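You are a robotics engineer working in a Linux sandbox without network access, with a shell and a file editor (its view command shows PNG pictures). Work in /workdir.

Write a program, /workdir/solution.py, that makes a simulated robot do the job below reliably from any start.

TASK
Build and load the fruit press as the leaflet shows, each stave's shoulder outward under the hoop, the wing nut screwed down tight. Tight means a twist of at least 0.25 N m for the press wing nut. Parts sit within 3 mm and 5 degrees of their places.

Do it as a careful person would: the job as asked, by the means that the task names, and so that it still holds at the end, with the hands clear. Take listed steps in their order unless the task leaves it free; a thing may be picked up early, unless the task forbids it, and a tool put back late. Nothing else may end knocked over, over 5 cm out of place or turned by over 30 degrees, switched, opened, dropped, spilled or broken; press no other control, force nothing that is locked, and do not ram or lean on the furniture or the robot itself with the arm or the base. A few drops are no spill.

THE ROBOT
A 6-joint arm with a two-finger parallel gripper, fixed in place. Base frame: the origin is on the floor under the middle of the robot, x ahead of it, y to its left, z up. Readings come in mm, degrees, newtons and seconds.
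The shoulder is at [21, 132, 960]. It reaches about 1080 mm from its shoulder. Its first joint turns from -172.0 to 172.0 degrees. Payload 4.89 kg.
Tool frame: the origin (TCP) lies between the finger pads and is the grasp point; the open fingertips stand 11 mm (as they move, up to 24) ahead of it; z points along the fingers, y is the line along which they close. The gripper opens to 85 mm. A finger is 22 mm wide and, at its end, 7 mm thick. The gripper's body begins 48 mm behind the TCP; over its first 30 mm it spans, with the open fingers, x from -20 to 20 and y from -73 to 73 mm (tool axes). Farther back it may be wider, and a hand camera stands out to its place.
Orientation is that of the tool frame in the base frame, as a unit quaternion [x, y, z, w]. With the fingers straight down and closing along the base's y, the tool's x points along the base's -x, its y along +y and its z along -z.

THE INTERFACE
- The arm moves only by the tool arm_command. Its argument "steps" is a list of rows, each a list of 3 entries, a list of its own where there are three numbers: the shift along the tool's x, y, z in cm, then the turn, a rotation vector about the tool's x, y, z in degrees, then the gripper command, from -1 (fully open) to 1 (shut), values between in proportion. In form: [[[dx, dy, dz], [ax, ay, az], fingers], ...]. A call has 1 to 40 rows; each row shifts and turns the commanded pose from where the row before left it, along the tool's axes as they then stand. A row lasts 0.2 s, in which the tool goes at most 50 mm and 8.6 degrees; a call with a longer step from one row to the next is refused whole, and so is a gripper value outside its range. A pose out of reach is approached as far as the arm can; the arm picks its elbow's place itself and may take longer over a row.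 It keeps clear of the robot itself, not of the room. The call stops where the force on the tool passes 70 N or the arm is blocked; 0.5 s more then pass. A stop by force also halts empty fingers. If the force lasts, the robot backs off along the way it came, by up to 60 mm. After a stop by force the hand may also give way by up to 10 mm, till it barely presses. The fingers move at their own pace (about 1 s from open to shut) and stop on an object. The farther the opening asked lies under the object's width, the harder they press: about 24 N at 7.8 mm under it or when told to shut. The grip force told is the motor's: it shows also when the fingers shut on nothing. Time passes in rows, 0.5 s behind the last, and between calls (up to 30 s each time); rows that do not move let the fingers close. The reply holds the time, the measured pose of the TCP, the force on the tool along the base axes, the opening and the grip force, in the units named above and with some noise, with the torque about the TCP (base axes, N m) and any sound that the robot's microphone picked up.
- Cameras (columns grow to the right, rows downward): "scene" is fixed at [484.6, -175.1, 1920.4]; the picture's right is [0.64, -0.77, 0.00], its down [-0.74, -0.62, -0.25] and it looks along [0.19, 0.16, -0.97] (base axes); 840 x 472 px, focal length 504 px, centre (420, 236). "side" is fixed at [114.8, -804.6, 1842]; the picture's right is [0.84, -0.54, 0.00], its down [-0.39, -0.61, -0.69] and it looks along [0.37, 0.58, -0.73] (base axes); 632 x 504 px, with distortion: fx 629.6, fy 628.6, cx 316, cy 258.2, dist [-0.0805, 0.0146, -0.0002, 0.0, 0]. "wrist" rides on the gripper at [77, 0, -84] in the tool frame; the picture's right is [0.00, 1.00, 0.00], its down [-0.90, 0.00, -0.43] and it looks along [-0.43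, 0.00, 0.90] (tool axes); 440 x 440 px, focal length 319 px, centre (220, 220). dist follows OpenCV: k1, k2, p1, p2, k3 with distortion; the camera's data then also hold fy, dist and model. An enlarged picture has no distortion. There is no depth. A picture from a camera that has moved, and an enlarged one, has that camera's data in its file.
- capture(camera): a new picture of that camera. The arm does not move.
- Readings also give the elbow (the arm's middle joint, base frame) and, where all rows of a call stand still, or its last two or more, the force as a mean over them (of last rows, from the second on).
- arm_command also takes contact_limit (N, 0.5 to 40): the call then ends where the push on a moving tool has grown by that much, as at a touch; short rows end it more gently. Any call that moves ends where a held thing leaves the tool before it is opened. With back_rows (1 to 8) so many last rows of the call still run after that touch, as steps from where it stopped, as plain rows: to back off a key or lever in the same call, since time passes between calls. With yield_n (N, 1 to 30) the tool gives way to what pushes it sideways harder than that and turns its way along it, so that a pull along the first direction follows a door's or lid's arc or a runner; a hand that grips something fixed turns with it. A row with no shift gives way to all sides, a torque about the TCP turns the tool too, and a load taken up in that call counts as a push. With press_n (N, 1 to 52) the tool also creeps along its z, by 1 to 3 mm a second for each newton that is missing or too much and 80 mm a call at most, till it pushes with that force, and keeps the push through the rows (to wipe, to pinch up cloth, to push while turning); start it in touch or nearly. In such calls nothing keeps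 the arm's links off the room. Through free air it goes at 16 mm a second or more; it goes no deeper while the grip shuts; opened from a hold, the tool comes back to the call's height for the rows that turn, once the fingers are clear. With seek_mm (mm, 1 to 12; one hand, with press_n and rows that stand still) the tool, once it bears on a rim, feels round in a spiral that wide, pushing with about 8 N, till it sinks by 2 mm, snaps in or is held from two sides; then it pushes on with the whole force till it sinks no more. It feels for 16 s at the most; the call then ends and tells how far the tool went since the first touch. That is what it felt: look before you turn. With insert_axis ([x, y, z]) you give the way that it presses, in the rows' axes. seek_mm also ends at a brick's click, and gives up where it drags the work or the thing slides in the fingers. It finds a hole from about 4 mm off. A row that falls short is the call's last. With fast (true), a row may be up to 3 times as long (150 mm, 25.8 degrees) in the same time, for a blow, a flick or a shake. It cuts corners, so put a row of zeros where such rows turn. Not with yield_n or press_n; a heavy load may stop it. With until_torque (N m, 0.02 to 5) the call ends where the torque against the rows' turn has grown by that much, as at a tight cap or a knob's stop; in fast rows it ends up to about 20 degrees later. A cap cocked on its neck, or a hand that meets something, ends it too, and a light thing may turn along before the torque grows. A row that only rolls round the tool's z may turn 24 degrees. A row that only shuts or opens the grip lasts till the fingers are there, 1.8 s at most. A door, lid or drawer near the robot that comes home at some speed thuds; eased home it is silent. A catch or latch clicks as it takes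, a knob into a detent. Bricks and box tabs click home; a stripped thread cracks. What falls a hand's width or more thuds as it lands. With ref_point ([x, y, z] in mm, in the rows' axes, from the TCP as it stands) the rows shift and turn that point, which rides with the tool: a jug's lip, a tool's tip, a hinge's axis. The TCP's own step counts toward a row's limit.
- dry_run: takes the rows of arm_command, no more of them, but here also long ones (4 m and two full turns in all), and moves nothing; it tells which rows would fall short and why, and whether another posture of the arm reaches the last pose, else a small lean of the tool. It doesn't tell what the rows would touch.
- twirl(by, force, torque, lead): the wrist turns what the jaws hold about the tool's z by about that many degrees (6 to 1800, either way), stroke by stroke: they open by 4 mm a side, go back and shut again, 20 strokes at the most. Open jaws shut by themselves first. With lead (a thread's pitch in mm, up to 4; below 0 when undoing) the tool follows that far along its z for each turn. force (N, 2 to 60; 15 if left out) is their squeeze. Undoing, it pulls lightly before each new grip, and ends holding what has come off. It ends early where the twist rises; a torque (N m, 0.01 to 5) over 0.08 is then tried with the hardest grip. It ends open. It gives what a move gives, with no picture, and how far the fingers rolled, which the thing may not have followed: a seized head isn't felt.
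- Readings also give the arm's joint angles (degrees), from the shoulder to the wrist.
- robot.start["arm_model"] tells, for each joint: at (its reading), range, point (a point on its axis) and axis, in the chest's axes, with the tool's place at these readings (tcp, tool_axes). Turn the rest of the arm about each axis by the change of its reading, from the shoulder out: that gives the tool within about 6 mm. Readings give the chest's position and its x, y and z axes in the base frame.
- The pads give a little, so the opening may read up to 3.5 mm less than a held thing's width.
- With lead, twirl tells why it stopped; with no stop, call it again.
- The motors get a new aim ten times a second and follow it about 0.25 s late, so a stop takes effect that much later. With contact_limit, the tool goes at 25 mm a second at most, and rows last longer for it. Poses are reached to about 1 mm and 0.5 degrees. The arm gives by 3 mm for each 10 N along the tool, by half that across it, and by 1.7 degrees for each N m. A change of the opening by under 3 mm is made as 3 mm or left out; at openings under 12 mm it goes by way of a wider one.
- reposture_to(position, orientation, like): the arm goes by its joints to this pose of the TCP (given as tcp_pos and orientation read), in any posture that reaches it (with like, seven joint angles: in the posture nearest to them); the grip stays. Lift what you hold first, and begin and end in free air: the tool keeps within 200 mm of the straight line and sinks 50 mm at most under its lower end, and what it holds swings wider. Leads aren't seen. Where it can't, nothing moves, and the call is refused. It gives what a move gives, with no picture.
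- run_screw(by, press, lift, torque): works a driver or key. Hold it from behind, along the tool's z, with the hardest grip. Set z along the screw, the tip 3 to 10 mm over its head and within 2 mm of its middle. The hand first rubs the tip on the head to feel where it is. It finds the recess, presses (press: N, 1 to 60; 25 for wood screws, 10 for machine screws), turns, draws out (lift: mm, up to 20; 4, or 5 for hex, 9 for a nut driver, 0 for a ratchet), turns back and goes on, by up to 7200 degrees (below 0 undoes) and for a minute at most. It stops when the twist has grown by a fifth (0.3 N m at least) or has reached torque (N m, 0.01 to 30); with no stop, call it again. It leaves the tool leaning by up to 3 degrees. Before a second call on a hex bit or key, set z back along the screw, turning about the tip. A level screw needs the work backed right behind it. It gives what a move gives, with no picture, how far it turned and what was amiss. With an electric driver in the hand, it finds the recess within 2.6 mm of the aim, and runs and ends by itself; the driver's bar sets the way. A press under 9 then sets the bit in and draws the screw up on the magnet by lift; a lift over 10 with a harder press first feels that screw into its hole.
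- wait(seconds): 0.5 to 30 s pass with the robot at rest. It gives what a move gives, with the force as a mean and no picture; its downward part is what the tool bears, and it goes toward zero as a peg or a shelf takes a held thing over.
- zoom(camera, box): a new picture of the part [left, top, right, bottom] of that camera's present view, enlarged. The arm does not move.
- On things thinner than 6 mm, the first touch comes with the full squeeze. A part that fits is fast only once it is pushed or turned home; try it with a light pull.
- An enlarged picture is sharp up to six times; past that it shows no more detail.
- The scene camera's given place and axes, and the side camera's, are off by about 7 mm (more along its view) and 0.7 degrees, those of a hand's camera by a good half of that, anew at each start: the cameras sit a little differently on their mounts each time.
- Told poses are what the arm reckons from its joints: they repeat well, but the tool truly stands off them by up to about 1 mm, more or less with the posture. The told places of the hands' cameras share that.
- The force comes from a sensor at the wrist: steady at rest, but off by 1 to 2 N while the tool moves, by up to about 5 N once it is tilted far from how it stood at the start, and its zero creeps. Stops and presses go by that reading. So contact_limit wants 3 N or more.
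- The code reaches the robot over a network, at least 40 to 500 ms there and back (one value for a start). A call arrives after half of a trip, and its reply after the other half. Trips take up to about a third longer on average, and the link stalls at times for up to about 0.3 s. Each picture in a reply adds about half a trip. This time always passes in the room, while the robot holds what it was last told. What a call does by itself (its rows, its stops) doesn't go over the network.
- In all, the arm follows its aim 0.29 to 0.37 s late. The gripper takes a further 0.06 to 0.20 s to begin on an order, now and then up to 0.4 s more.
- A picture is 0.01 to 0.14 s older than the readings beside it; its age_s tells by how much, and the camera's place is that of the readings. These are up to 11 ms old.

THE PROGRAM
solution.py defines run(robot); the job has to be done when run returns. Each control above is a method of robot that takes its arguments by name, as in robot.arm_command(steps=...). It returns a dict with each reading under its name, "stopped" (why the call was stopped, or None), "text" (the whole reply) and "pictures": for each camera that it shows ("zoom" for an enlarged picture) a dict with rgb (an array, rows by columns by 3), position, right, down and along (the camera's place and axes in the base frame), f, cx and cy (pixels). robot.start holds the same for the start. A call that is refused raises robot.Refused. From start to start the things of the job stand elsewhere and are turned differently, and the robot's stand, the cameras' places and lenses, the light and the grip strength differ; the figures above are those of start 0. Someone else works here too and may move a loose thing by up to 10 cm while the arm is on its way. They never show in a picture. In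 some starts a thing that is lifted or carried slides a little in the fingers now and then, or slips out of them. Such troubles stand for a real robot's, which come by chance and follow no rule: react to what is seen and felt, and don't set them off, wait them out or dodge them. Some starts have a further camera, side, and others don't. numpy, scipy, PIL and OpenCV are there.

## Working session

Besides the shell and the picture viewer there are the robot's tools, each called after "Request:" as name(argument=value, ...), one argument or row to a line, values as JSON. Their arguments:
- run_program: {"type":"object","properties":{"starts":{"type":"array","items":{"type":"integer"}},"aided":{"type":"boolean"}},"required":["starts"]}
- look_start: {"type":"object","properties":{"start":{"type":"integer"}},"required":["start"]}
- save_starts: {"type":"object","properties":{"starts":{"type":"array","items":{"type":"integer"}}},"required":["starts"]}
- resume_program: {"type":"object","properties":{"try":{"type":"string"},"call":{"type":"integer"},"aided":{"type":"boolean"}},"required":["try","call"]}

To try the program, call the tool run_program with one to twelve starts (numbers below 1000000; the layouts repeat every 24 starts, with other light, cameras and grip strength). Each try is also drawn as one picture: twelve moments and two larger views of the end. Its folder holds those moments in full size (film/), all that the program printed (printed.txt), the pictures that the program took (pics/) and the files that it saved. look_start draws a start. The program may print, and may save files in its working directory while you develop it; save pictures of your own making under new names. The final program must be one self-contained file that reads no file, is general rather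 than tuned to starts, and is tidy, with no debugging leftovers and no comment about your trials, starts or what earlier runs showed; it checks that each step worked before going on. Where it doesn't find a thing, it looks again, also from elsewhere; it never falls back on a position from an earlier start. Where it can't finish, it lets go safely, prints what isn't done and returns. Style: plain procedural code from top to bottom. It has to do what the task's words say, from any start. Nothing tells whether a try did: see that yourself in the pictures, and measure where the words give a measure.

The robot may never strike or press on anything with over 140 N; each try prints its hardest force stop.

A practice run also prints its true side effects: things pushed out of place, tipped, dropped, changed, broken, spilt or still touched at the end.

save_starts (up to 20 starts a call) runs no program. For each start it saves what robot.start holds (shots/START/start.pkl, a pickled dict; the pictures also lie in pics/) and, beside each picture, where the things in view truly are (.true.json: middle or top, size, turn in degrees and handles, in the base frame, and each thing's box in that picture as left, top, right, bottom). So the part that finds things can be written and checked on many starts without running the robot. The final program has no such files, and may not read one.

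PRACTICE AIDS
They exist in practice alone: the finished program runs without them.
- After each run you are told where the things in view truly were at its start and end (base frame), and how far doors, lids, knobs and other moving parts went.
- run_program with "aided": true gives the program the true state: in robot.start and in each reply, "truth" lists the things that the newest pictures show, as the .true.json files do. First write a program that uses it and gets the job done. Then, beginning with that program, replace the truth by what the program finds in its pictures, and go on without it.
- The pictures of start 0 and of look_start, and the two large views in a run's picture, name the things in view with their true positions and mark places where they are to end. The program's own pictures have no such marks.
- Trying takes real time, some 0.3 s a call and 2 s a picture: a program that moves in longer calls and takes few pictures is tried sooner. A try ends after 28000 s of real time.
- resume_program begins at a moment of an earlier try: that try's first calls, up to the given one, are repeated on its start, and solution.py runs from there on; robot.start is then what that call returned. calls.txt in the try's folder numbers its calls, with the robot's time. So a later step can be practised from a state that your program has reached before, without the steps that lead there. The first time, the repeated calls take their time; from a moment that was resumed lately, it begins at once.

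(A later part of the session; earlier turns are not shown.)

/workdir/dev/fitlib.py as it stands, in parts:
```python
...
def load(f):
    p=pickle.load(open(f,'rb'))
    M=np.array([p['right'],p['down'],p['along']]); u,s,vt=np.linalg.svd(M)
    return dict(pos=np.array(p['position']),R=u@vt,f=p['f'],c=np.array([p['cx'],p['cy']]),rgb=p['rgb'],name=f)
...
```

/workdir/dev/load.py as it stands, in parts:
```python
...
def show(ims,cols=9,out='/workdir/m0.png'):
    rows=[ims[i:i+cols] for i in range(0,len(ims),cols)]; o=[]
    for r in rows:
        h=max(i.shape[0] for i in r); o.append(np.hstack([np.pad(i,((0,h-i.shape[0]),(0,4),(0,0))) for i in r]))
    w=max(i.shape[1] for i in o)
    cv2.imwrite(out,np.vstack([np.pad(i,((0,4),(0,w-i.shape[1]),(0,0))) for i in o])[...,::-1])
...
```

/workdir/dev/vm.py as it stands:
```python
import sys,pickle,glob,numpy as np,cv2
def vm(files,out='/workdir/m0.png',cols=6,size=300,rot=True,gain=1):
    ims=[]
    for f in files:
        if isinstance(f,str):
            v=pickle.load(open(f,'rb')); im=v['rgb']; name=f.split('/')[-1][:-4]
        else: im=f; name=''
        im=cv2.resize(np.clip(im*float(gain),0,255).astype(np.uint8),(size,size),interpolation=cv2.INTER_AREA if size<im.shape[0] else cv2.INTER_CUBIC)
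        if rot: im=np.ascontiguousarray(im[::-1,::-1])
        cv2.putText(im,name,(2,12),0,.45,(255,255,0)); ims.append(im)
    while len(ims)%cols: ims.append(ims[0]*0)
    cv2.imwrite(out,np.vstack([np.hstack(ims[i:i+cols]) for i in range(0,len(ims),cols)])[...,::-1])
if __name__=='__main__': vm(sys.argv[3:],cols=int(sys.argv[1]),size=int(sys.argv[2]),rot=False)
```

Request:
run_program(
  starts=[72,73,74,75,76,77,78,79],
)

```text
start 72: the program ran to its end; ended at 2944 s after 1359 calls; force stops 0; side effects: none; picture: runs/048_start72/film.png
truly, at the start (base frame, mm): oak stave middle [899.0, -43.0, 792.0], turned -165.0 degrees; oak stave middle [1042.0, 223.0, 792.0], turned 26.0 degrees; oak stave middle [627.0, 238.0, 792.0], turned -121.0 degrees; oak stave middle [741.0, 394.0, 792.0], turned -116.0 degrees; oak stave middle [951.0, 198.0, 792.0], turned -75.0 degrees; oak stave middle [685.0, 235.0, 792.0], turned 98.0 degrees; oak stave middle [599.0, 295.0, 792.0], turned -109.0 degrees; oak stave middle [890.0, 425.0, 792.0], turned -161.0 degrees; oak stave middle [589.0, 352.0, 792.0], turned 65.0 degrees; oak stave middle [948.0, -17.0, 792.0], turned 33.0 degrees; pulp bundle middle [624.0, 27.0, 771.0], turned 57.0 degrees; half-moon board middle [698.0, 309.0, 747.0], turned -98.0 degrees; pulp bundle middle [655.0, 130.0, 771.0], turned 116.0 degrees; half-moon board middle [669.0, 455.0, 747.0], turned -172.0 degrees; press block middle [616.0, -421.0, 751.0], turned 158.0 degrees; press block middle [599.0, -81.0, 751.0], turned 13.0 degrees
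truly, at the end (base frame, mm): oak stave middle [821.0, -69.0, 834.0], turned -18.0 degrees; oak stave middle [760.0, -114.0, 835.0], turned -90.0 degrees; oak stave middle [760.0, 14.0, 834.0], turned 90.0 degrees; oak stave middle [699.0, -70.0, 834.0], turned -162.0 degrees; oak stave middle [798.0, -102.0, 834.0], turned -54.0 degrees; oak stave middle [798.0, 2.0, 835.0], turned 54.0 degrees; oak stave middle [722.0, 2.0, 834.0], turned 126.0 degrees; oak stave middle [723.0, -102.0, 834.0], turned -126.0 degrees; oak stave middle [699.0, -30.0, 834.0], turned 162.0 degrees; oak stave middle [821.0, -30.0, 834.0], turned 18.0 degrees; pulp bundle middle [760.0, -20.0, 813.0], turned 90.0 degrees; half-moon board middle [760.0, -81.0, 851.0], turned -90.0 degrees; pulp bundle middle [760.0, -79.0, 813.0], turned -93.0 degrees; half-moon board middle [760.0, -19.0, 851.0], turned 91.0 degrees; press block middle [616.0, -421.0, 751.0], turned 158.0 degrees; press block middle [742.0, -51.0, 869.0], turned 86.0 degrees
Not done: the lower blocks, the upper blocks, the wing nut, tightening the nut.

start 73: the program ran to its end; ended at 1446 s after 539 calls; force stops 0; side effects: none; picture: runs/048_start73/film.png
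truly, at the start (base frame, mm): oak stave middle [817.0, -10.0, 792.0], turned -136.0 degrees; oak stave middle [923.0, 59.0, 792.0], turned -95.0 degrees; oak stave middle [979.0, 330.0, 792.0], turned 150.0 degrees; oak stave middle [659.0, 287.0, 792.0], turned 94.0 degrees; oak stave middle [968.0, 219.0, 792.0], turned -82.0 degrees; oak stave middle [727.0, 392.0, 792.0], turned 19.0 degrees; oak stave middle [685.0, 3.0, 792.0], turned 37.0 degrees; oak stave middle [671.0, 111.0, 792.0], turned 40.0 degrees; oak stave middle [758.0, 70.0, 792.0], turned 7.0 degrees; oak stave middle [840.0, -212.0, 792.0], turned -49.0 degrees; pulp bundle middle [613.0, -2.0, 771.0], turned 156.0 degrees; half-moon board middle [651.0, 225.0, 747.0], turned 71.0 degrees; pulp bundle middle [628.0, -168.0, 771.0], turned 175.0 degrees; half-moon board middle [645.0, 379.0, 747.0], turned 160.0 degrees; press block middle [921.0, -200.0, 751.0], turned 161.0 degrees; press block middle [671.0, -639.0, 751.0], turned -99.0 degrees
truly, at the end (base frame, mm): oak stave middle [760.0, -36.0, 834.0], turned 90.0 degrees; oak stave middle [723.0, -48.0, 834.0], turned 126.0 degrees; oak stave middle [723.0, -152.0, 834.0], turned -126.0 degrees; oak stave middle [699.0, -120.0, 834.0], turned -162.0 degrees; oak stave middle [700.0, -80.0, 834.0], turned 162.0 degrees; oak stave middle [760.0, -164.0, 835.0], turned -90.0 degrees; oak stave middle [797.0, -48.0, 834.0], turned 54.0 degrees; oak stave middle [798.0, -152.0, 834.0], turned -54.0 degrees; oak stave middle [821.0, -119.0, 834.0], turned -18.0 degrees; oak stave middle [821.0, -80.0, 835.0], turned 19.0 degrees; pulp bundle middle [760.0, -70.0, 813.0], turned 90.0 degrees; half-moon board middle [759.0, -68.0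, 851.0], turned 90.0 degrees; pulp bundle middle [760.0, -130.0, 813.0], turned -90.0 degrees; half-moon board middle [760.0, -131.0, 851.0], turned -89.0 degrees; press block middle [760.0, -79.0, 891.0], turned -180.0 degrees; press block middle [760.0, -122.0, 891.0], turned 0.0 degrees
The press is built and loaded, and its nut is tight.

start 74: the program ran to its end; ended at 1623 s after 658 calls; force stops 0; side effects: none; picture: runs/048_start74/film.png
truly, at the start (base frame, mm): oak stave middle [695.0, 253.0, 792.0], turned -61.0 degrees; oak stave middle [646.0, 65.0, 792.0], turned -177.0 degrees; oak stave middle [940.0, 337.0, 792.0], turned -91.0 degrees; oak stave middle [877.0, 52.0, 792.0], turned -171.0 degrees; oak stave middle [805.0, 442.0, 792.0], turned -174.0 degrees; oak stave middle [628.0, 252.0, 792.0], turned -71.0 degrees; oak stave middle [941.0, 289.0, 792.0], turned 137.0 degrees; oak stave middle [906.0, -63.0, 792.0], turned 171.0 degrees; oak stave middle [845.0, 127.0, 792.0], turned 162.0 degrees; oak stave middle [864.0, 420.0, 792.0], turned -105.0 degrees; pulp bundle middle [593.0, 2.0, 771.0], turned -98.0 degrees; half-moon board middle [629.0, 349.0, 747.0], turned -93.0 degrees; pulp bundle middle [665.0, 183.0, 771.0], turned 93.0 degrees; half-moon board middle [649.0, 500.0, 747.0], turned 153.0 degrees; press block middle [774.0, -178.0, 751.0], turned 145.0 degrees; press block middle [580.0, -398.0, 751.0], turned 59.0 degrees
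truly, at the end (base frame, mm): oak stave middle [758.0, -65.0, 835.0], turned -90.0 degrees; oak stave middle [825.0, 18.0, 836.0], turned 18.0 degrees; oak stave middle [699.0, 19.0, 834.0], turned 161.0 degrees; oak stave middle [797.0, 53.0, 835.0], turned 54.0 degrees; oak stave middle [760.0, 64.0, 834.0], turned 90.0 degrees; oak stave middle [723.0, -52.0, 834.0], turned -126.0 degrees; oak stave middle [698.0, -20.0, 835.0], turned -161.0 degrees; oak stave middle [801.0, -51.0, 836.0], turned -54.0 degrees; oak stave middle [821.0, -20.0, 834.0], turned -18.0 degrees; oak stave middle [722.0, 51.0, 834.0], turned 125.0 degrees; pulp bundle middle [760.0, -30.0, 813.0], turned -89.0 degrees; half-moon board middle [756.0, -29.0, 851.0], turned -86.0 degrees; pulp bundle middle [761.0, 30.0, 813.0], turned 90.0 degrees; half-moon board middle [758.0, 29.0, 851.0], turned 89.0 degrees; press block middle [774.0, -178.0, 751.0], turned 145.0 degrees; press block middle [580.0, -398.0, 751.0], turned 59.0 degrees
Not done: the staves, the hoop, the lower blocks, the upper blocks, the wing nut, tightening the nut.

start 75: the program ran to its end; ended at 1489 s after 531 calls; force stops 0; side effects: none; picture: runs/048_start75/film.png
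truly, at the start (base frame, mm): oak stave middle [804.0, 394.0, 792.0], turned -142.0 degrees; oak stave middle [757.0, -61.0, 792.0], turned 126.0 degrees; oak stave middle [483.0, 59.0, 792.0], turned 162.0 degrees; oak stave middle [816.0, 307.0, 792.0], turned 6.0 degrees; oak stave middle [650.0, 360.0, 792.0], turned 171.0 degrees; oak stave middle [488.0, 414.0, 792.0], turned 70.0 degrees; oak stave middle [614.0, 431.0, 792.0], turned -122.0 degrees; oak stave middle [530.0, 25.0, 792.0], turned 116.0 degrees; oak stave middle [710.0, 127.0, 792.0], turned 45.0 degrees; oak stave middle [773.0, 121.0, 792.0], turned 10.0 degrees; pulp bundle middle [569.0, -141.0, 771.0], turned -173.0 degrees; half-moon board middle [587.0, 313.0, 747.0], turned 15.0 degrees; pulp bundle middle [661.0, 564.0, 771.0], turned 119.0 degrees; half-moon board middle [896.0, 440.0, 747.0], turned 76.0 degrees; press block middle [744.0, -118.0, 751.0], turned -18.0 degrees; press block middle [602.0, -474.0, 751.0], turned -23.0 degrees
truly, at the end (base frame, mm): oak stave middle [600.0, -20.0, 834.0], turned -162.0 degrees; oak stave middle [721.0, -19.0, 834.0], turned -18.0 degrees; oak stave middle [600.0, 20.0, 834.0], turned 162.0 degrees; oak stave middle [623.0, 52.0, 835.0], turned 126.0 degrees; oak stave middle [660.0, 64.0, 835.0], turned 90.0 degrees; oak stave middle [660.0, -64.0, 835.0], turned -90.0 degrees; oak stave middle [622.0, -51.0, 834.0], turned -126.0 degrees; oak stave middle [698.0, -52.0, 834.0], turned -54.0 degrees; oak stave middle [721.0, 19.0, 834.0], turned 18.0 degrees; oak stave middle [698.0, 52.0, 835.0], turned 54.0 degrees; pulp bundle middle [659.0, -30.0, 813.0], turned -90.0 degrees; half-moon board middle [661.0, 31.0, 851.0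], turned 90.0 degrees; pulp bundle middle [661.0, 29.0, 813.0], turned 89.0 degrees; half-moon board middle [660.0, -31.0, 851.0], turned -90.0 degrees; press block middle [681.0, 1.0, 869.0], turned -90.0 degrees; press block middle [660.0, 21.0, 891.0], turned 0.0 degrees
The press is built and loaded, and its nut is tight.

start 76: the program ran to its end; ended at 1319 s after 526 calls; force stops 0; side effects: none; picture: runs/048_start76/film.png
truly, at the start (base frame, mm): oak stave middle [799.0, 11.0, 792.0], turned 29.0 degrees; oak stave middle [961.0, 121.0, 792.0], turned 108.0 degrees; oak stave middle [659.0, -11.0, 792.0], turned -17.0 degrees; oak stave middle [648.0, -109.0, 792.0], turned 31.0 degrees; oak stave middle [1020.0, 294.0, 792.0], turned -47.0 degrees; oak stave middle [690.0, 363.0, 792.0], turned 150.0 degrees; oak stave middle [621.0, 347.0, 792.0], turned -144.0 degrees; oak stave middle [703.0, -8.0, 792.0], turned 37.0 degrees; oak stave middle [785.0, 188.0, 792.0], turned 8.0 degrees; oak stave middle [759.0, 61.0, 792.0], turned 109.0 degrees; pulp bundle middle [917.0, 10.0, 771.0], turned 71.0 degrees; half-moon board middle [695.0, 204.0, 747.0], turned -77.0 degrees; pulp bundle middle [673.0, 127.0, 771.0], turned 94.0 degrees; half-moon board middle [738.0, 300.0, 747.0], turned -89.0 degrees; press block middle [632.0, -468.0, 751.0], turned -77.0 degrees; press block middle [994.0, -304.0, 751.0], turned 26.0 degrees
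truly, at the end (base frame, mm): oak stave middle [848.0, -49.0, 834.0], turned 54.0 degrees; oak stave middle [772.0, -49.0, 834.0], turned 126.0 degrees; oak stave middle [848.0, -152.0, 834.0], turned -54.0 degrees; oak stave middle [870.0, -120.0, 834.0], turned -18.0 degrees; oak stave middle [810.0, -164.0, 834.0], turned -90.0 degrees; oak stave middle [749.0, -120.0, 834.0], turned -162.0 degrees; oak stave middle [772.0, -152.0, 834.0], turned -126.0 degrees; oak stave middle [871.0, -80.0, 834.0], turned 18.0 degrees; oak stave middle [749.0, -81.0, 834.0], turned 162.0 degrees; oak stave middle [810.0, -36.0, 835.0], turned 90.0 degrees; pulp bundle middle [811.0, -70.0, 813.0], turned 90.0 degrees; half-moon board middle [811.0, -132.0, 851.0], turned -90.0 degrees; pulp bundle middle [809.0, -130.0, 813.0], turned -90.0 degrees; half-moon board middle [810.0, -69.0, 851.0], turned 90.0 degrees; press block middle [789.0, -99.0, 869.0], turned -90.0 degrees; press block middle [811.0, -79.0, 891.0], turned 0.0 degrees
The press is built and loaded, and its nut is tight.

start 77: the program ran to its end; ended at 1427 s after 534 calls; force stops 0; side effects: none; picture: runs/048_start77/film.png
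truly, at the start (base frame, mm): oak stave middle [799.0, -69.0, 792.0], turned -88.0 degrees; oak stave middle [607.0, -4.0, 798.0], turned -149.0 degrees; oak stave middle [779.0, -16.0, 792.0], turned 80.0 degrees; oak stave middle [626.0, 252.0, 792.0], turned 0.0 degrees; oak stave middle [473.0, 127.0, 792.0], turned 109.0 degrees; oak stave middle [587.0, 108.0, 792.0], turned -142.0 degrees; oak stave middle [748.0, 392.0, 792.0], turned -55.0 degrees; oak stave middle [617.0, 193.0, 792.0], turned -116.0 degrees; oak stave middle [657.0, 411.0, 792.0], turned 64.0 degrees; oak stave middle [638.0, 66.0, 792.0], turned 138.0 degrees; pulp bundle middle [512.0, -12.0, 771.0], turned 156.0 degrees; half-moon board middle [860.0, 322.0, 747.0], turned 139.0 degrees; pulp bundle middle [509.0, 251.0, 771.0], turned 111.0 degrees; half-moon board middle [522.0, 404.0, 747.0], turned -16.0 degrees; press block middle [684.0, -281.0, 751.0], turned 7.0 degrees; press block middle [778.0, -187.0, 751.0], turned -171.0 degrees
truly, at the end (base frame, mm): oak stave middle [600.0, -120.0, 834.0], turned -162.0 degrees; oak stave middle [600.0, -80.0, 834.0], turned 162.0 degrees; oak stave middle [623.0, -48.0, 834.0], turned 126.0 degrees; oak stave middle [721.0, -80.0, 835.0], turned 18.0 degrees; oak stave middle [698.0, -48.0, 835.0], turned 54.0 degrees; oak stave middle [622.0, -152.0, 834.0], turned -126.0 degrees; oak stave middle [721.0, -119.0, 834.0], turned -18.0 degrees; oak stave middle [660.0, -164.0, 835.0], turned -90.0 degrees; oak stave middle [697.0, -152.0, 834.0], turned -54.0 degrees; oak stave middle [660.0, -36.0, 834.0], turned 90.0 degrees; pulp bundle middle [661.0, -71.0, 813.0], turned 89.0 degrees; half-moon board middle [660.0,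 -70.0, 851.0], turned 91.0 degrees; pulp bundle middle [659.0, -129.0, 813.0], turned -93.0 degrees; half-moon board middle [661.0, -132.0, 851.0], turned -90.0 degrees; press block middle [639.0, -101.0, 869.0], turned 90.0 degrees; press block middle [681.0, -99.0, 869.0], turned -90.0 degrees
The press is built and loaded, and its nut is tight.

start 78: the program ran to its end; ended at 1582 s after 544 calls; force stops 0; side effects: none; picture: runs/048_start78/film.png
truly, at the start (base frame, mm): oak stave middle [775.0, 474.0, 792.0], turned 14.0 degrees; oak stave middle [651.0, -35.0, 792.0], turned 30.0 degrees; oak stave middle [670.0, 17.0, 792.0], turned -72.0 degrees; oak stave middle [824.0, 409.0, 792.0], turned -136.0 degrees; oak stave middle [920.0, 16.0, 792.0], turned -100.0 degrees; oak stave middle [994.0, 195.0, 792.0], turned 61.0 degrees; oak stave middle [979.0, 303.0, 792.0], turned -175.0 degrees; oak stave middle [963.0, 22.0, 792.0], turned -5.0 degrees; oak stave middle [855.0, 457.0, 792.0], turned -100.0 degrees; oak stave middle [642.0, 64.0, 792.0], turned -71.0 degrees; pulp bundle middle [743.0, 117.0, 771.0], turned -82.0 degrees; half-moon board middle [730.0, 285.0, 747.0], turned -90.0 degrees; pulp bundle middle [724.0, 209.0, 771.0], turned -91.0 degrees; half-moon board middle [721.0, 353.0, 747.0], turned -84.0 degrees; press block middle [676.0, -360.0, 751.0], turned 132.0 degrees; press block middle [644.0, -112.0, 751.0], turned 86.0 degrees
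truly, at the end (base frame, mm): oak stave middle [772.0, -102.0, 834.0], turned -125.0 degrees; oak stave middle [847.0, 2.0, 834.0], turned 54.0 degrees; oak stave middle [871.0, -69.0, 834.0], turned -18.0 degrees; oak stave middle [750.0, -70.0, 834.0], turned -162.0 degrees; oak stave middle [871.0, -30.0, 834.0], turned 18.0 degrees; oak stave middle [810.0, 14.0, 835.0], turned 90.0 degrees; oak stave middle [749.0, -30.0, 834.0], turned 163.0 degrees; oak stave middle [848.0, -102.0, 834.0], turned -54.0 degrees; oak stave middle [773.0, 2.0, 834.0], turned 126.0 degrees; oak stave middle [810.0, -114.0, 834.0], turned -90.0 degrees; pulp bundle middle [810.0, -79.0, 813.0], turned -90.0 degrees; half-moon board middle [809.0, -18.0, 851.0], turned 91.0 degrees; pulp bundle middle [809.0, -20.0, 813.0], turned 90.0 degrees; half-moon board middle [810.0, -81.0, 851.0], turned -90.0 degrees; press block middle [811.0, -71.0, 891.0], turned -180.0 degrees; press block middle [789.0, -50.0, 869.0], turned 90.0 degrees
The press is built and loaded, and its nut is tight.

start 79: the program ran to its end; ended at 1682 s after 664 calls; force stops 0; side effects: none; picture: runs/048_start79/film.png
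truly, at the start (base frame, mm): oak stave middle [915.0, 236.0, 792.0], turned 91.0 degrees; oak stave middle [810.0, 60.0, 792.0], turned -82.0 degrees; oak stave middle [535.0, 244.0, 792.0], turned -13.0 degrees; oak stave middle [857.0, 37.0, 792.0], turned -170.0 degrees; oak stave middle [812.0, -97.0, 792.0], turned -64.0 degrees; oak stave middle [638.0, 119.0, 792.0], turned 31.0 degrees; oak stave middle [978.0, 269.0, 792.0], turned -32.0 degrees; oak stave middle [877.0, 122.0, 792.0], turned 51.0 degrees; oak stave middle [930.0, 385.0, 792.0], turned -152.0 degrees; oak stave middle [849.0, -20.0, 792.0], turned 32.0 degrees; pulp bundle middle [561.0, -57.0, 771.0], turned 162.0 degrees; half-moon board middle [606.0, 354.0, 747.0], turned 92.0 degrees; pulp bundle middle [619.0, 277.0, 771.0], turned 74.0 degrees; half-moon board middle [729.0, 475.0, 747.0], turned 17.0 degrees; press block middle [880.0, -423.0, 751.0], turned -40.0 degrees; press block middle [660.0, -523.0, 751.0], turned 98.0 degrees
truly, at the end (base frame, mm): oak stave middle [673.0, -102.0, 834.0], turned -126.0 degrees; oak stave middle [649.0, -69.0, 834.0], turned -162.0 degrees; oak stave middle [710.0, 14.0, 834.0], turned 90.0 degrees; oak stave middle [771.0, -30.0, 834.0], turned 18.0 degrees; oak stave middle [748.0, -102.0, 834.0], turned -54.0 degrees; oak stave middle [748.0, 1.0, 834.0], turned 54.0 degrees; oak stave middle [672.0, 1.0, 834.0], turned 126.0 degrees; oak stave middle [710.0, -115.0, 835.0], turned -90.0 degrees; oak stave middle [650.0, -30.0, 834.0], turned 162.0 degrees; oak stave middle [770.0, -70.0, 835.0], turned -18.0 degrees; pulp bundle middle [710.0, -80.0, 813.0], turned -90.0 degrees; half-moon board middle [711.0, -19.0, 851.0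], turned 90.0 degrees; pulp bundle middle [711.0, -22.0, 813.0], turned 88.0 degrees; half-moon board middle [710.0, -81.0, 851.0], turned -90.0 degrees; press block middle [731.0, -50.0, 869.0], turned -90.0 degrees; press block middle [710.0, -70.0, 891.0], turned 180.0 degrees
The press is built and loaded, and its nut is tight.
```

```bash
cd /workdir; ./lf 048_start72 | cut -c1-170 | head -70
```

```text
== 048_start72
#47 survey 11s  le54 ra82 bo91 bo85 pu88 pu93 st84 st89 st77 st77 st86 st82 st80 st67 st90 st88 bl87 bl85 bl87 bl76 wi91 ho56
#280 make_way 1s stave [1042.3 222.4 740.4][30.5 0. 0.] s0.87 True
#289 held st [0. -0. 6.2][-0. -0. -0.] w 9.9 err SLID
#315 make_way 1s stave [890.1 423.9 740.4][-162.6 0. 0.] s0.90 True
#342 held st [0. -0. -7.4][-0. 0. -0.] w 9.9 err SLID
#396 CHECK False block [1.9 0.4 -0.5][0.1 0.2 1.4] s0.79
#428 carry False 0.8s [739. -24. 913.]
#432 carry False 0.7s [739. -24. 913.]
#436 carry False 0.8s [739. -25. 913.]
#440 !! stopped in row 14: the held thing left the tool {'heard': 'thud'} [831.4, -255.8, 978.4] w 0.0
#441 carry False 0.1s [831. -257. 979.]
#441 put_aside None
#472 survey 7s short ['block'] le54 ra82 bl88 bl87 wi88 bl84
#472 look_for_fallen None
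#505 carry False 0.9s [740. -25. 914.]
#509 carry False 0.8s [739. -24. 914.]
#513 carry False 0.9s [739. -25. 914.]
#522 put_aside block [815.1 -260. 738.6][0.1 0. -0.] s0.50
#534 carry False 1.0s [740. -25. 916.]
#538 carry False 0.8s [739. -25. 916.]
#542 carry False 0.8s [739. -25. 916.]
#551 put_aside block [815.2 -260.2 740.7][0.2 0.4 -0.3] s0.50
#563 carry False 0.9s [739. -25. 916.]
#567 carry False 0.9s [739. -25. 916.]
#571 carry False 0.8s [739. -25. 916.]
#580 put_aside block [815.3 -259.9 740.4][0. -0. 0.] s0.50
#592 carry False 0.9s [740. -25. 916.]
#596 carry False 0.8s [740. -25. 916.]
#600 carry False 0.9s [739. -24. 916.]
#609 put_aside block [815.5 -260.1 740.5][-0.1 0.1 -0.1] s0.50
#621 carry False 0.9s [739. -25. 916.]
#625 carry False 0.9s [739. -24. 916.]
#629 carry False 0.8s [740. -25. 916.]
#638 put_aside block [815.2 -260. 740.2][0.3 0. -0.1] s0.50
#650 carry False 0.8s [739. -24. 917.]
#652 held bl [1.5 0. -1.5][0. -4. 0.] w 22.1 err SLID
#654 carry False 0.7s [740. -23. 917.]
#658 carry False 0.8s [739. -23. 916.]
#667 put_aside block [815.6 -260.6 741.2][45. 0. -0.1] s0.50
#679 carry False 0.7s [739. -24. 916.]
#683 carry False 0.8s [739. -24. 916.]
#687 carry False 0.8s [739. -25. 916.]
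#696 put_aside block [815.5 -259.9 740.7][0. 0.1 0.1] s0.50
#708 carry False 0.9s [739. -25. 915.]
#712 carry False 0.8s [739. -25. 915.]
#716 carry False 0.9s [739. -25. 915.]
#725 put_aside block [815.5 -259.6 740.5][0. 0.2 0.] s0.50
#737 carry False 0.9s [740. -25. 915.]
#741 carry False 0.8s [739. -25. 916.]
#745 carry False 0.8s [739. -25. 916.]
#754 put_aside block [814.4 -260.5 740.7][0.1 -0. 0.3] s0.50
#766 carry False 0.9s [739. -25. 916.]
#770 carry False 0.9s [739. -24. 916.]
#774 carry False 0.8s [739. -25. 915.]
#783 put_aside block [815.2 -260.6 740.6][0. 0.1 0.] s0.50
#794 !! stopped in row 12: the held thing left the tool [877.8, -165.7, 848.0] w 0.0
#795 carry False 0.9s [878. -167. 848.]
#826 survey 7s short ['block'] le54 ra82 bl86 wi88 bl76
#826 look_for_fallen None
#838 carry False 0.7s [739. -25. 917.]
#840 held bl [1.2 0. -1.2][0. -3.3 0.] w 22.1 err SLID
#842 carry False 0.8s [740. -23. 917.]
#846 carry False 0.8s [739. -24. 916.]
#850 !! stopped in row 20: the held thing left the tool {'heard': 'thud'} [840.4, -258.5, 839.2] w 0.0
#851 carry False 0.2s [840. -260. 839.]
#851 put_aside None
#882 survey 7s short ['block'] le54 ra82 bl86 wi88 bl83
#882 look_for_fallen None
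#894 carry False 0.8s [739. -24. 912.]
```

```bash
cd /workdir && ./lf 048_start74 | cut -c1-170 | head -60; ./lf 048_start7{3,5,6,7,8,9} | cut -c1-150 | grep -v survey
```

```text
== 048_start74
#47 survey 11s  le56 ra81 bo95 bo94 pu80 pu92 st93 st92 st96 st95 st90 st85 st93 st92 st85 st90 bl96 bl88 bl89 bl85 wi90 ho63
#58 SLIDE_OUT [-11.3 4.1 1.]
#267 held st [-0. 0. -3.9][-0. -0. 0.] w 13.9 err SLID
#284 held st [-0. 0. -3.2][-0. -0. 0.] w 13.6 err SLID
#324 !! stopped in row 26: the held thing left the tool [783.0, 56.3, 935.3] w 0.0
#325 carry False 0.8s [783. 57. 935.]
#334 CHECK False stave [-0.4 -3.3 3.5][1.9 0.1 -2.3] s0.39
#334 CHECK False stave [-1.7 -0.3 -1.7][1.6 2.2 -0.9] s0.36
#340 look_for_fallen None
#352 make_way 1s hoop [818.1 -19.1 813.4][-48. 48.5 -23.1] s0.58 False
#352 make_way 3s stave [820.1 18.7 784.9][18.6 4.2 3.2] s0.71 False
#364 make_way 1s hoop [818.2 -19.1 813.1][-47.9 48.6 -22.8] s0.59 False
#364 make_way 3s stave [820.1 18.6 784.7][18.9 4.2 3.2] s0.71 False
#376 make_way 1s hoop [818.1 -19.2 813.4][-48.1 48.5 -23.2] s0.60 False
#376 make_way 2s stave [819.9 19. 784.7][18.5 4.3 3.4] s0.70 False
#388 make_way 1s hoop [818. -19. 812.9][-48. 48.5 -22.8] s0.59 False
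#388 make_way 3s stave [820.2 18.8 784.5][18.4 4.1 3.2] s0.72 False
#400 make_way 1s hoop [818.2 -19.1 813.3][-48. 48.5 -23.] s0.57 False
#400 make_way 5s stave [797.2 -51.7 784.6][-55. 2.3 -4.2] s0.67 False
#412 make_way 1s hoop [818.1 -19.2 813.3][-48.1 48.5 -23.] s0.58 False
#412 make_way 6s stave [797.4 -52.6 784.6][-55.6 1.8 -4.4] s0.68 False
#424 make_way 1s hoop [818. -19.1 813.][-47.9 48.5 -22.8] s0.58 False
#424 make_way 6s stave [797. -52. 784.6][-55.9 2.1 -4.3] s0.68 False
#436 make_way 1s hoop [818. -19.2 813.3][-48.1 48.4 -23.2] s0.57 False
#436 make_way 6s stave [797.5 -52.1 784.6][-54.6 2.1 -4.1] s0.68 False
#460 survey 12s short ['stave'] le56 ra81 bl96 bl87 bl86 bl96 wi89 ho61 st76
#492 survey 12s short ['stave'] le56 ra81 bl92 bl89 bl85 bl86 wi84 ho61
#516 survey 9s  le56 ra81 bl96 bl90 bl89 bl88 wi87 ho65 st60 st61
#533 make_way 1s hoop [817.9 -19.1 813.1][-48. 48.5 -22.8] s0.58 False
#533 make_way 3s stave [797.2 -52.1 784.5][-54.5 2.1 -4.3] s0.68 False
#545 make_way 1s hoop [817.9 -19.1 813.][-48. 48.4 -22.7] s0.57 False
#545 make_way 3s stave [797.4 -52.3 784.4][-56. 1.8 -4.2] s0.67 False
#557 make_way 1s hoop [818. -19. 813.2][-48. 48.6 -22.9] s0.58 False
#557 make_way 3s stave [797.6 -52.1 784.6][-54.4 2. -4.1] s0.65 False
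#569 make_way 1s hoop [818. -19.2 813.][-48. 48.6 -22.8] s0.59 False
#569 make_way 2s stave [797.3 -52.4 784.4][-54.8 2. -4.4] s0.71 False
#601 survey 12s short ['stave'] le56 ra81 bl96 bl90 bl89 bl96 wi89 ho62 st69
#633 survey 11s short ['stave'] le56 ra81 bl92 bl90 bl85 bl86 wi88 ho62
#657 survey 12s short ['stave'] le56 ra81 bl96 bl89 bl89 bl83 wi88 ho62
== 048_start73
#114 make_way 0s board [645.9 376. 740.3][160.2 0. 0.] s0.95 True
#119 TAKE False board [645.9 376. 740.3][160.2 0. 0.] s0.95
#262 lower False [-1.2 -0.1 17.8]
#536 tighten True 934.3 0.45
== 048_start75
#115 make_way 0s board [896.5 441.4 740.6][75.7 -0. -0.] s0.93 True
#528 tighten True 933.0 0.42
== 048_start76
#232 lower False [-0.5 0.5 17.7]
#523 tighten True 935.4 0.41
== 048_start77
#82 held pu [-0. 3. -2.5][0. 0. 3.3] w 39.2 err SLID
#111 CHECK False board [-0.6 -4.7 -0.9][-6.4 0.3 -0.] s0.83
#165 held st [0. -0. -4.8][-0. 0. -0.] w 9.9 err SLID
#182 held st [0. 0. -10.1][-0. 0. 0.] w 9.9 err SLID
#250 held st [0. -0. -10.3][0. 0. -0.] w 9.9 err SLID
#252 lower False [0.1 -1. 14.]
#254 held st [0. 3.9 0.5][0. -0. 2.3] w 9.9 err SLID
#323 held st [0. -0. -3.9][-0. 0. -0.] w 9.9 err SLID
#433 held bl [-0.9 -0. -4.3][0. 2.6 -0.] w 22.0 err SLID
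#531 tighten True 935.9 0.42
== 048_start78
#100 TAKE False board [731.1 280. 740.][-90.2 0. 0.] s0.95
#146 make_way 0s wing nut [874.5 -176.7 740.][-170. -0. 0.] s0.92 True
#541 tighten True 937.6 0.41
== 048_start79
#58 SLIDE_OUT [-11.3 4.1 1.]
#82 held pu [-0. 1. -3.3][0. 0. 1.1] w 39.4 err SLID
#133 CHECK False board [-0.5 -4.2 -0.7][-4.9 0.5 0.] s0.80
#137 make_way 1s board [706. -80.6 843.9][-93.9 5.5 -2.6] s0.78 True
#216 !! stopped in row 5: the held thing left the tool [806.9, 52.8, 908.8] w 0.0
#217 carry False 0.9s [807. 53. 909.]
#232 look_for_fallen None
#245 held st [0. 0. -10.3][-0. 0. 0.] w 10.1 err SLID
#247 lower False [0.3 -0.7 14.8]
#249 held st [0. -2.3 0.3][-0. -0. -1.3] w 10.1 err SLID
#361 make_way 1s stave [828.8 68.8 752.7][-89.4 -0.2 -90.] s0.96 True
#387 make_way 1s stave [930.1 384.3 739.5][-151.6 0. 0.] s0.94 True
#425 make_way 0s stave [677. 491. 754.2][135.2 0. -90.] s0.80 True
#435 held st [-0. 0. -3.1][0. -0. 0.] w 10.1 err SLID
#661 tighten True 935.1 0.44
```

```bash
cd /workdir && ./lg 048_start72 '' 200 | awk -F'[# ]' '$2>=356 && $2<=441'; grep -E '^#(42[4-9]|43[0-2]) ' runs/048_start72/calls.log | cut -c1-220
```

```text
#358 inspect 0s [889. -294.] [356, 358] ho51 
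#360 borne True ho 0.36 pre
#364 borne True ho 0.75 grip
#364 TAKE True hoop [888.8 -293.6 740.4][100.8 -0. -0.2] s0.51 grip [85. 0. 26.][180. 0. 180.] w16 o38 c4.3 -> 0 w 16.1
#366 carry True 0.9s [760. 34. 924.]
#367 borne True ho 0.83 held
#367 held ho [0. 0. -0.][0. 0. 0.] w 16.1 err 
#369 lower True [-0. -0.1 2.5]
#375 CHECK True hoop [-0.3 0.5 -0.3][0.2 -0.6 1.9] s0.43
#375 STEP the hoop True
#379 inspect 0s [599. -82.] [377, 379] bl78 wi84 
#381 borne True bl 0.98 pre
#385 borne True bl 0.88 grip
#385 TAKE True block [599. -81.2 740.4][13.4 0. 0.] s0.79 grip [-25.4 0. 34.8][180. 15. 180.] w22 o44 c14.7 -> 1 w 22.1
#387 carry True 0.6s [739. -76. 906.]
#388 borne True bl 0.72 held
#388 held bl [0. 0. 0.][0. 0. -0.] w 22.1 err 
#390 lower True [0.4 -0.8 -0.2]
#396 CHECK False block [1.9 0.4 -0.5][0.1 0.2 1.4] s0.79
#400 inspect 0s [739. -48.] [398, 400] bl79 
#408 inspect 1s [741. -51.] [402, 404, 406, 408] short ['block']
#412 inspect 0s [727. -350.] [410, 412] bl90 bl78 bl87 short ['block']
#420 inspect 1s [727. -353.] [414, 416, 418, 420] bl85 bl82 bl82 short ['block']
#422 borne True bl 0.93 pre
#426 borne True bl 0.98 grip
#426 TAKE True block [726.2 -350.8 737.7][59.9 -0.1 0.] s0.86 grip [25.4 0. 34.8][-180. -15. -180.] w22 o44 c15.2 -> 1 w 22.1
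#428 carry False 0.8s [739. -24. 913.]
#430 borne True bl 0.84 held
#430 held bl [-0. 0. 0.][0. 0. -0.] w 22.1 err 
#432 carry False 0.7s [739. -24. 913.]
#434 borne True bl 0.86 held
#434 held bl [-0. -0. -0.][-0. 0. -0.] w 22.1 err 
#436 carry False 0.8s [739. -25. 913.]
#438 borne True bl 0.83 held
#438 held bl [0. 0. 0.][-0. 0. -0.] w 22.1 err 
#440 !! stopped in row 14: the held thing left the tool; the commanded pose is now the measured one {'heard': 'thud'} [831.4, -255.8, 978.4] w 0.0
#441 carry False 0.1s [831. -257. 979.]
#441 put_aside None
#424 arm_ {'steps': 9, 'contact_limit': 5} t999.8 p[739.6, -327.4, 772.6] F[1.2, 2.1, 0.4] T[-0.26, 0.11, 0.02] w43.7/0.2  
#425 arm_ {'steps': 2} t1001.6 p[739.6, -327.4, 772.7] F[1.3, 1.8, 0.5] T[-0.23, 0.12, 0.0] w22.1/22.6  
#426 capt {'camera': 'wrist'} tNone pNone FNone TNone wNone/None  
#427 arm_ {'steps': 27} t1008.8 p[739.7, -58.8, 975.3] F[0.9, 1.1, -0.1] T[-0.13, 0.08, -0.04] w22.1/22.9  
#428 arm_ {'steps': 12, 'contact_limit': 6.0} t1013.5 p[739.3, -23.2, 912.8] F[1.8, 1.0, 1.8] T[-0.06, 0.13, -0.04] w22.1/22.8 stopped in row 12: TOUCH 
#429 arm_ {'steps': 3} t1014.9 p[738.9, -23.1, 927.2] F[0.7, 0.9, -0.3] T[-0.14, 0.05, -0.02] w22.1/22.3  
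#430 zoom {'camera': 'wrist', 'box': [78, 89, 360, 371]} tNone pNone FNone TNone wNone/None  
#431 arm_ {'steps': 6} t1017.7 p[738.9, -23.3, 933.7] F[1.2, 0.7, -0.5] T[-0.1, 0.12, -0.05] w22.1/22.3  
#432 arm_ {'steps': 8, 'contact_limit': 6.0} t1019.6 p[739.3, -23.0, 912.8] F[0.5, 1.3, 1.6] T[-0.08, -0.03, 0.0] w22.1/22.4 stopped in row 4: TOUCH 
```

```bash
cd /workdir && ./lg 048_start74 '' 200 | awk -F'[# ]' '$2>=300 && $2<=353'; cat dev/t9.py
```

```text
#300 carry True 0.7s [760. 92. 916.]
#301 borne True st 0.96 held
#301 held st [-0. -0. 0.][0. 0. 0.] w 9.9 err 
#303 lower True [-0.2 -0.2 -0.3]
#313 CHECK True stave [0.6 0. 1.5][-1.1 -0.5 -0.1] s0.82
#313 CHECK True stave [-0.5 -0.3 1.1][0.6 -0.1 -0.2] s0.78
#313 CHECK True stave [-0.8 0.2 1.2][-1.3 0.2 0.3] s0.77
#313 CHECK True stave [-1. -0.2 1.1][0.9 0.7 0.1] s0.85
#313 CHECK True stave [0.4 -0.2 1.2][-0.1 -0.4 -0.4] s0.78
#313 CHECK True stave [-1.2 0. 0.8][-1.2 0.9 -0.3] s0.86
#313 CHECK True stave [-0.7 -0.4 1.1][1.6 0.2 -0.] s0.81
#313 CHECK True stave [-0.5 0.4 1.3][-2.5 0.2 0.1] s0.81
#313 CHECK True stave [-1.1 0.7 0.6][0.3 0.7 0.4] s0.88
#313 CHECK True stave [0. 0.4 1.4][0.1 -0.3 0.5] s0.74
#313 check_press None
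#313 STEP the staves True
#317 inspect 1s [928. -222.] [315, 317] ho58 bl79 
#319 borne True ho 0.44 pre
#323 borne True ho 0.78 grip
#323 TAKE True hoop [928.3 -223.4 740.7][95. -0. 0.] s0.58 grip [85. 0. 25.9][180. 0. 180.] w16 o38 c4.2 -> 0 w 15.9
#324 !! stopped in row 26: the held thing left the tool; the commanded pose is now the measured one [783.0, 56.3, 935.3] w 0.0
#325 carry False 0.8s [783. 57. 935.]
#334 CHECK True stave [-0.7 0.2 1.5][-0.5 1.1 -1.6] s0.88
#334 CHECK False stave [-0.4 -3.3 3.5][1.9 0.1 -2.3] s0.39
#334 CHECK True stave [-0.6 -0.2 1.3][-0.9 0. -0.2] s0.81
#334 CHECK False stave [-1.7 -0.3 -1.7][1.6 2.2 -0.9] s0.36
#334 CHECK True stave [0.7 1.3 -5.2][0.4 0.4 2.] s0.61
#334 CHECK True stave [-1.2 0.1 0.9][-0.8 0.5 -0.2] s0.81
#334 CHECK True stave [-0.7 -0.2 1.2][2. 1.7 0.1] s0.77
#334 CHECK True stave [-0.6 0.6 1.][-2.3 0.3 0.2] s0.82
#334 CHECK True stave [-1. 0.7 0.6][0.2 0.5 0.3] s0.86
#334 CHECK True stave [0.5 1.3 1.6][0.2 -0.3 0.8] s0.75
#334 check_press None
#340 inspect 3s [783. 57.] [336, 338, 340] st66 ho65 st61 
#340 look_for_fallen None
#344 inspect 0s [824. 19.] [342, 344] st66 ho65 st65 
#352 inspect 1s [824. -22.] [346, 348, 350, 352] ho57 st70 st71 
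#352 make_way 1s hoop [818.1 -19.1 813.4][-48. 48.5 -23.1] s0.58 False
#352 make_way 3s stave [820.1 18.7 784.9][18.6 4.2 3.2] s0.71 False
from load import *
exec(source()); G=globals(); ims=[]
for a in sys.argv[1:]:
    r,n=a.split(':'); d=glob.glob('/workdir/runs/%s*'%r)[0]
    v=pickle.load(open(d+'/v%04d.pkl'%int(n),'rb')); job=v['job']; prepare_view(job,v)
    T=[t for t in job['things'] if t['kind'] not in ('base','spindle')]
    ims.append(overlay(v,T,G,int(os.environ.get('K',1))))
    if os.environ.get('L'): ims.append(labels(v))
show(ims,4)
```

View /workdir/runs/048_start74/film.png

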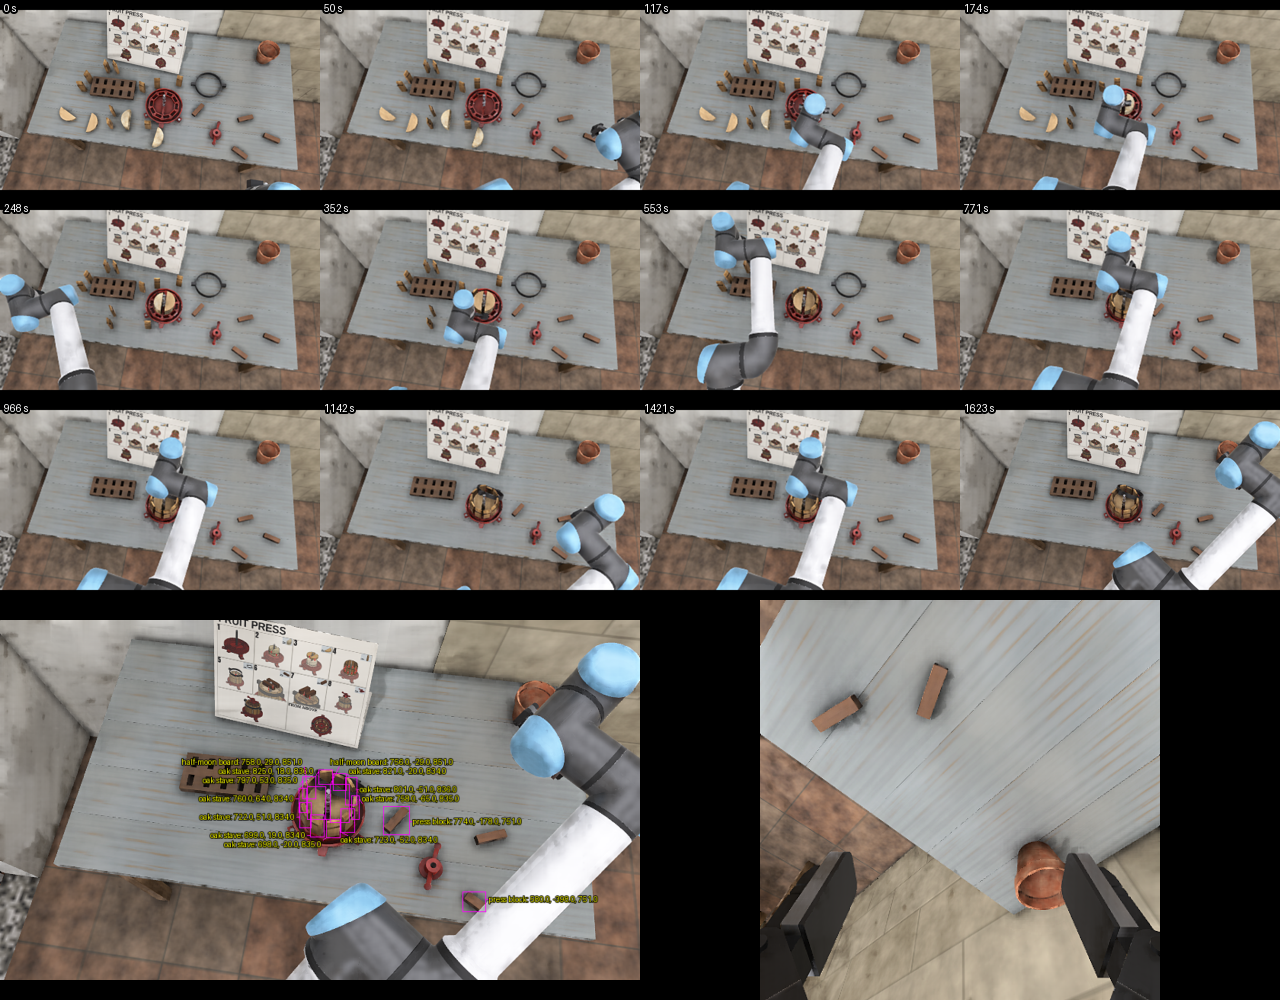

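```bash
cd /workdir/dev && cat > t23.py <<'EOF'
# raw pictures RUN:N ...
from load import *
ims=[]
for a in sys.argv[1:]:
    r,n=a.split(':'); d=glob.glob('/workdir/runs/%s*'%r)[0]
    v=pickle.load(open(d+'/v%04d.pkl'%int(n),'rb')); im=np.clip(v['rgb']*1.25,0,255).astype(np.uint8); im=cv2.resize(im,(440,440),interpolation=cv2.INTER_AREA); cv2.putText(im,n,(4,14),0,.5,(255,255,0)); ims.append(im)
show(ims,int(os.environ.get('C',4)))
EOF
python t23.py 048_start74:{327,329,331,333} 048_start72:{393,395,402,406}; ls ../runs/048_start74/v03[23]*
```

```text
../runs/048_start74/v0323.pkl
../runs/048_start74/v0328.pkl
../runs/048_start74/v0330.pkl
../runs/048_start74/v0332.pkl
../runs/048_start74/v0334.pkl
../runs/048_start74/v0336.pkl
../runs/048_start74/v0338.pklTraceback (most recent call last):
  File "/workdir/dev/t23.py", line 6, in <module>
    v=pickle.load(open(d+'/v%04d.pkl'%int(n),'rb')); im=np.clip(v['rgb']*1.25,0,255).astype(np.uint8); im=cv2.resize(im,(440,440),interpolation=cv2.INTER_AREA); cv2.putText(im,n,(4,14),0,.5,(255,255,0)); ims.append(im)
                  ~~~~^^^^^^^^^^^^^^^^^^^^^^^^^^^^
FileNotFoundError: [Errno 2] No such file or directory: '/workdir/runs/048_start74/v0327.pkl'
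```

```bash
cd /workdir/dev && python t23.py 048_start74:{328,330,332,334} 048_start72:{394,396,402,406}
```

```text
(no output)
```

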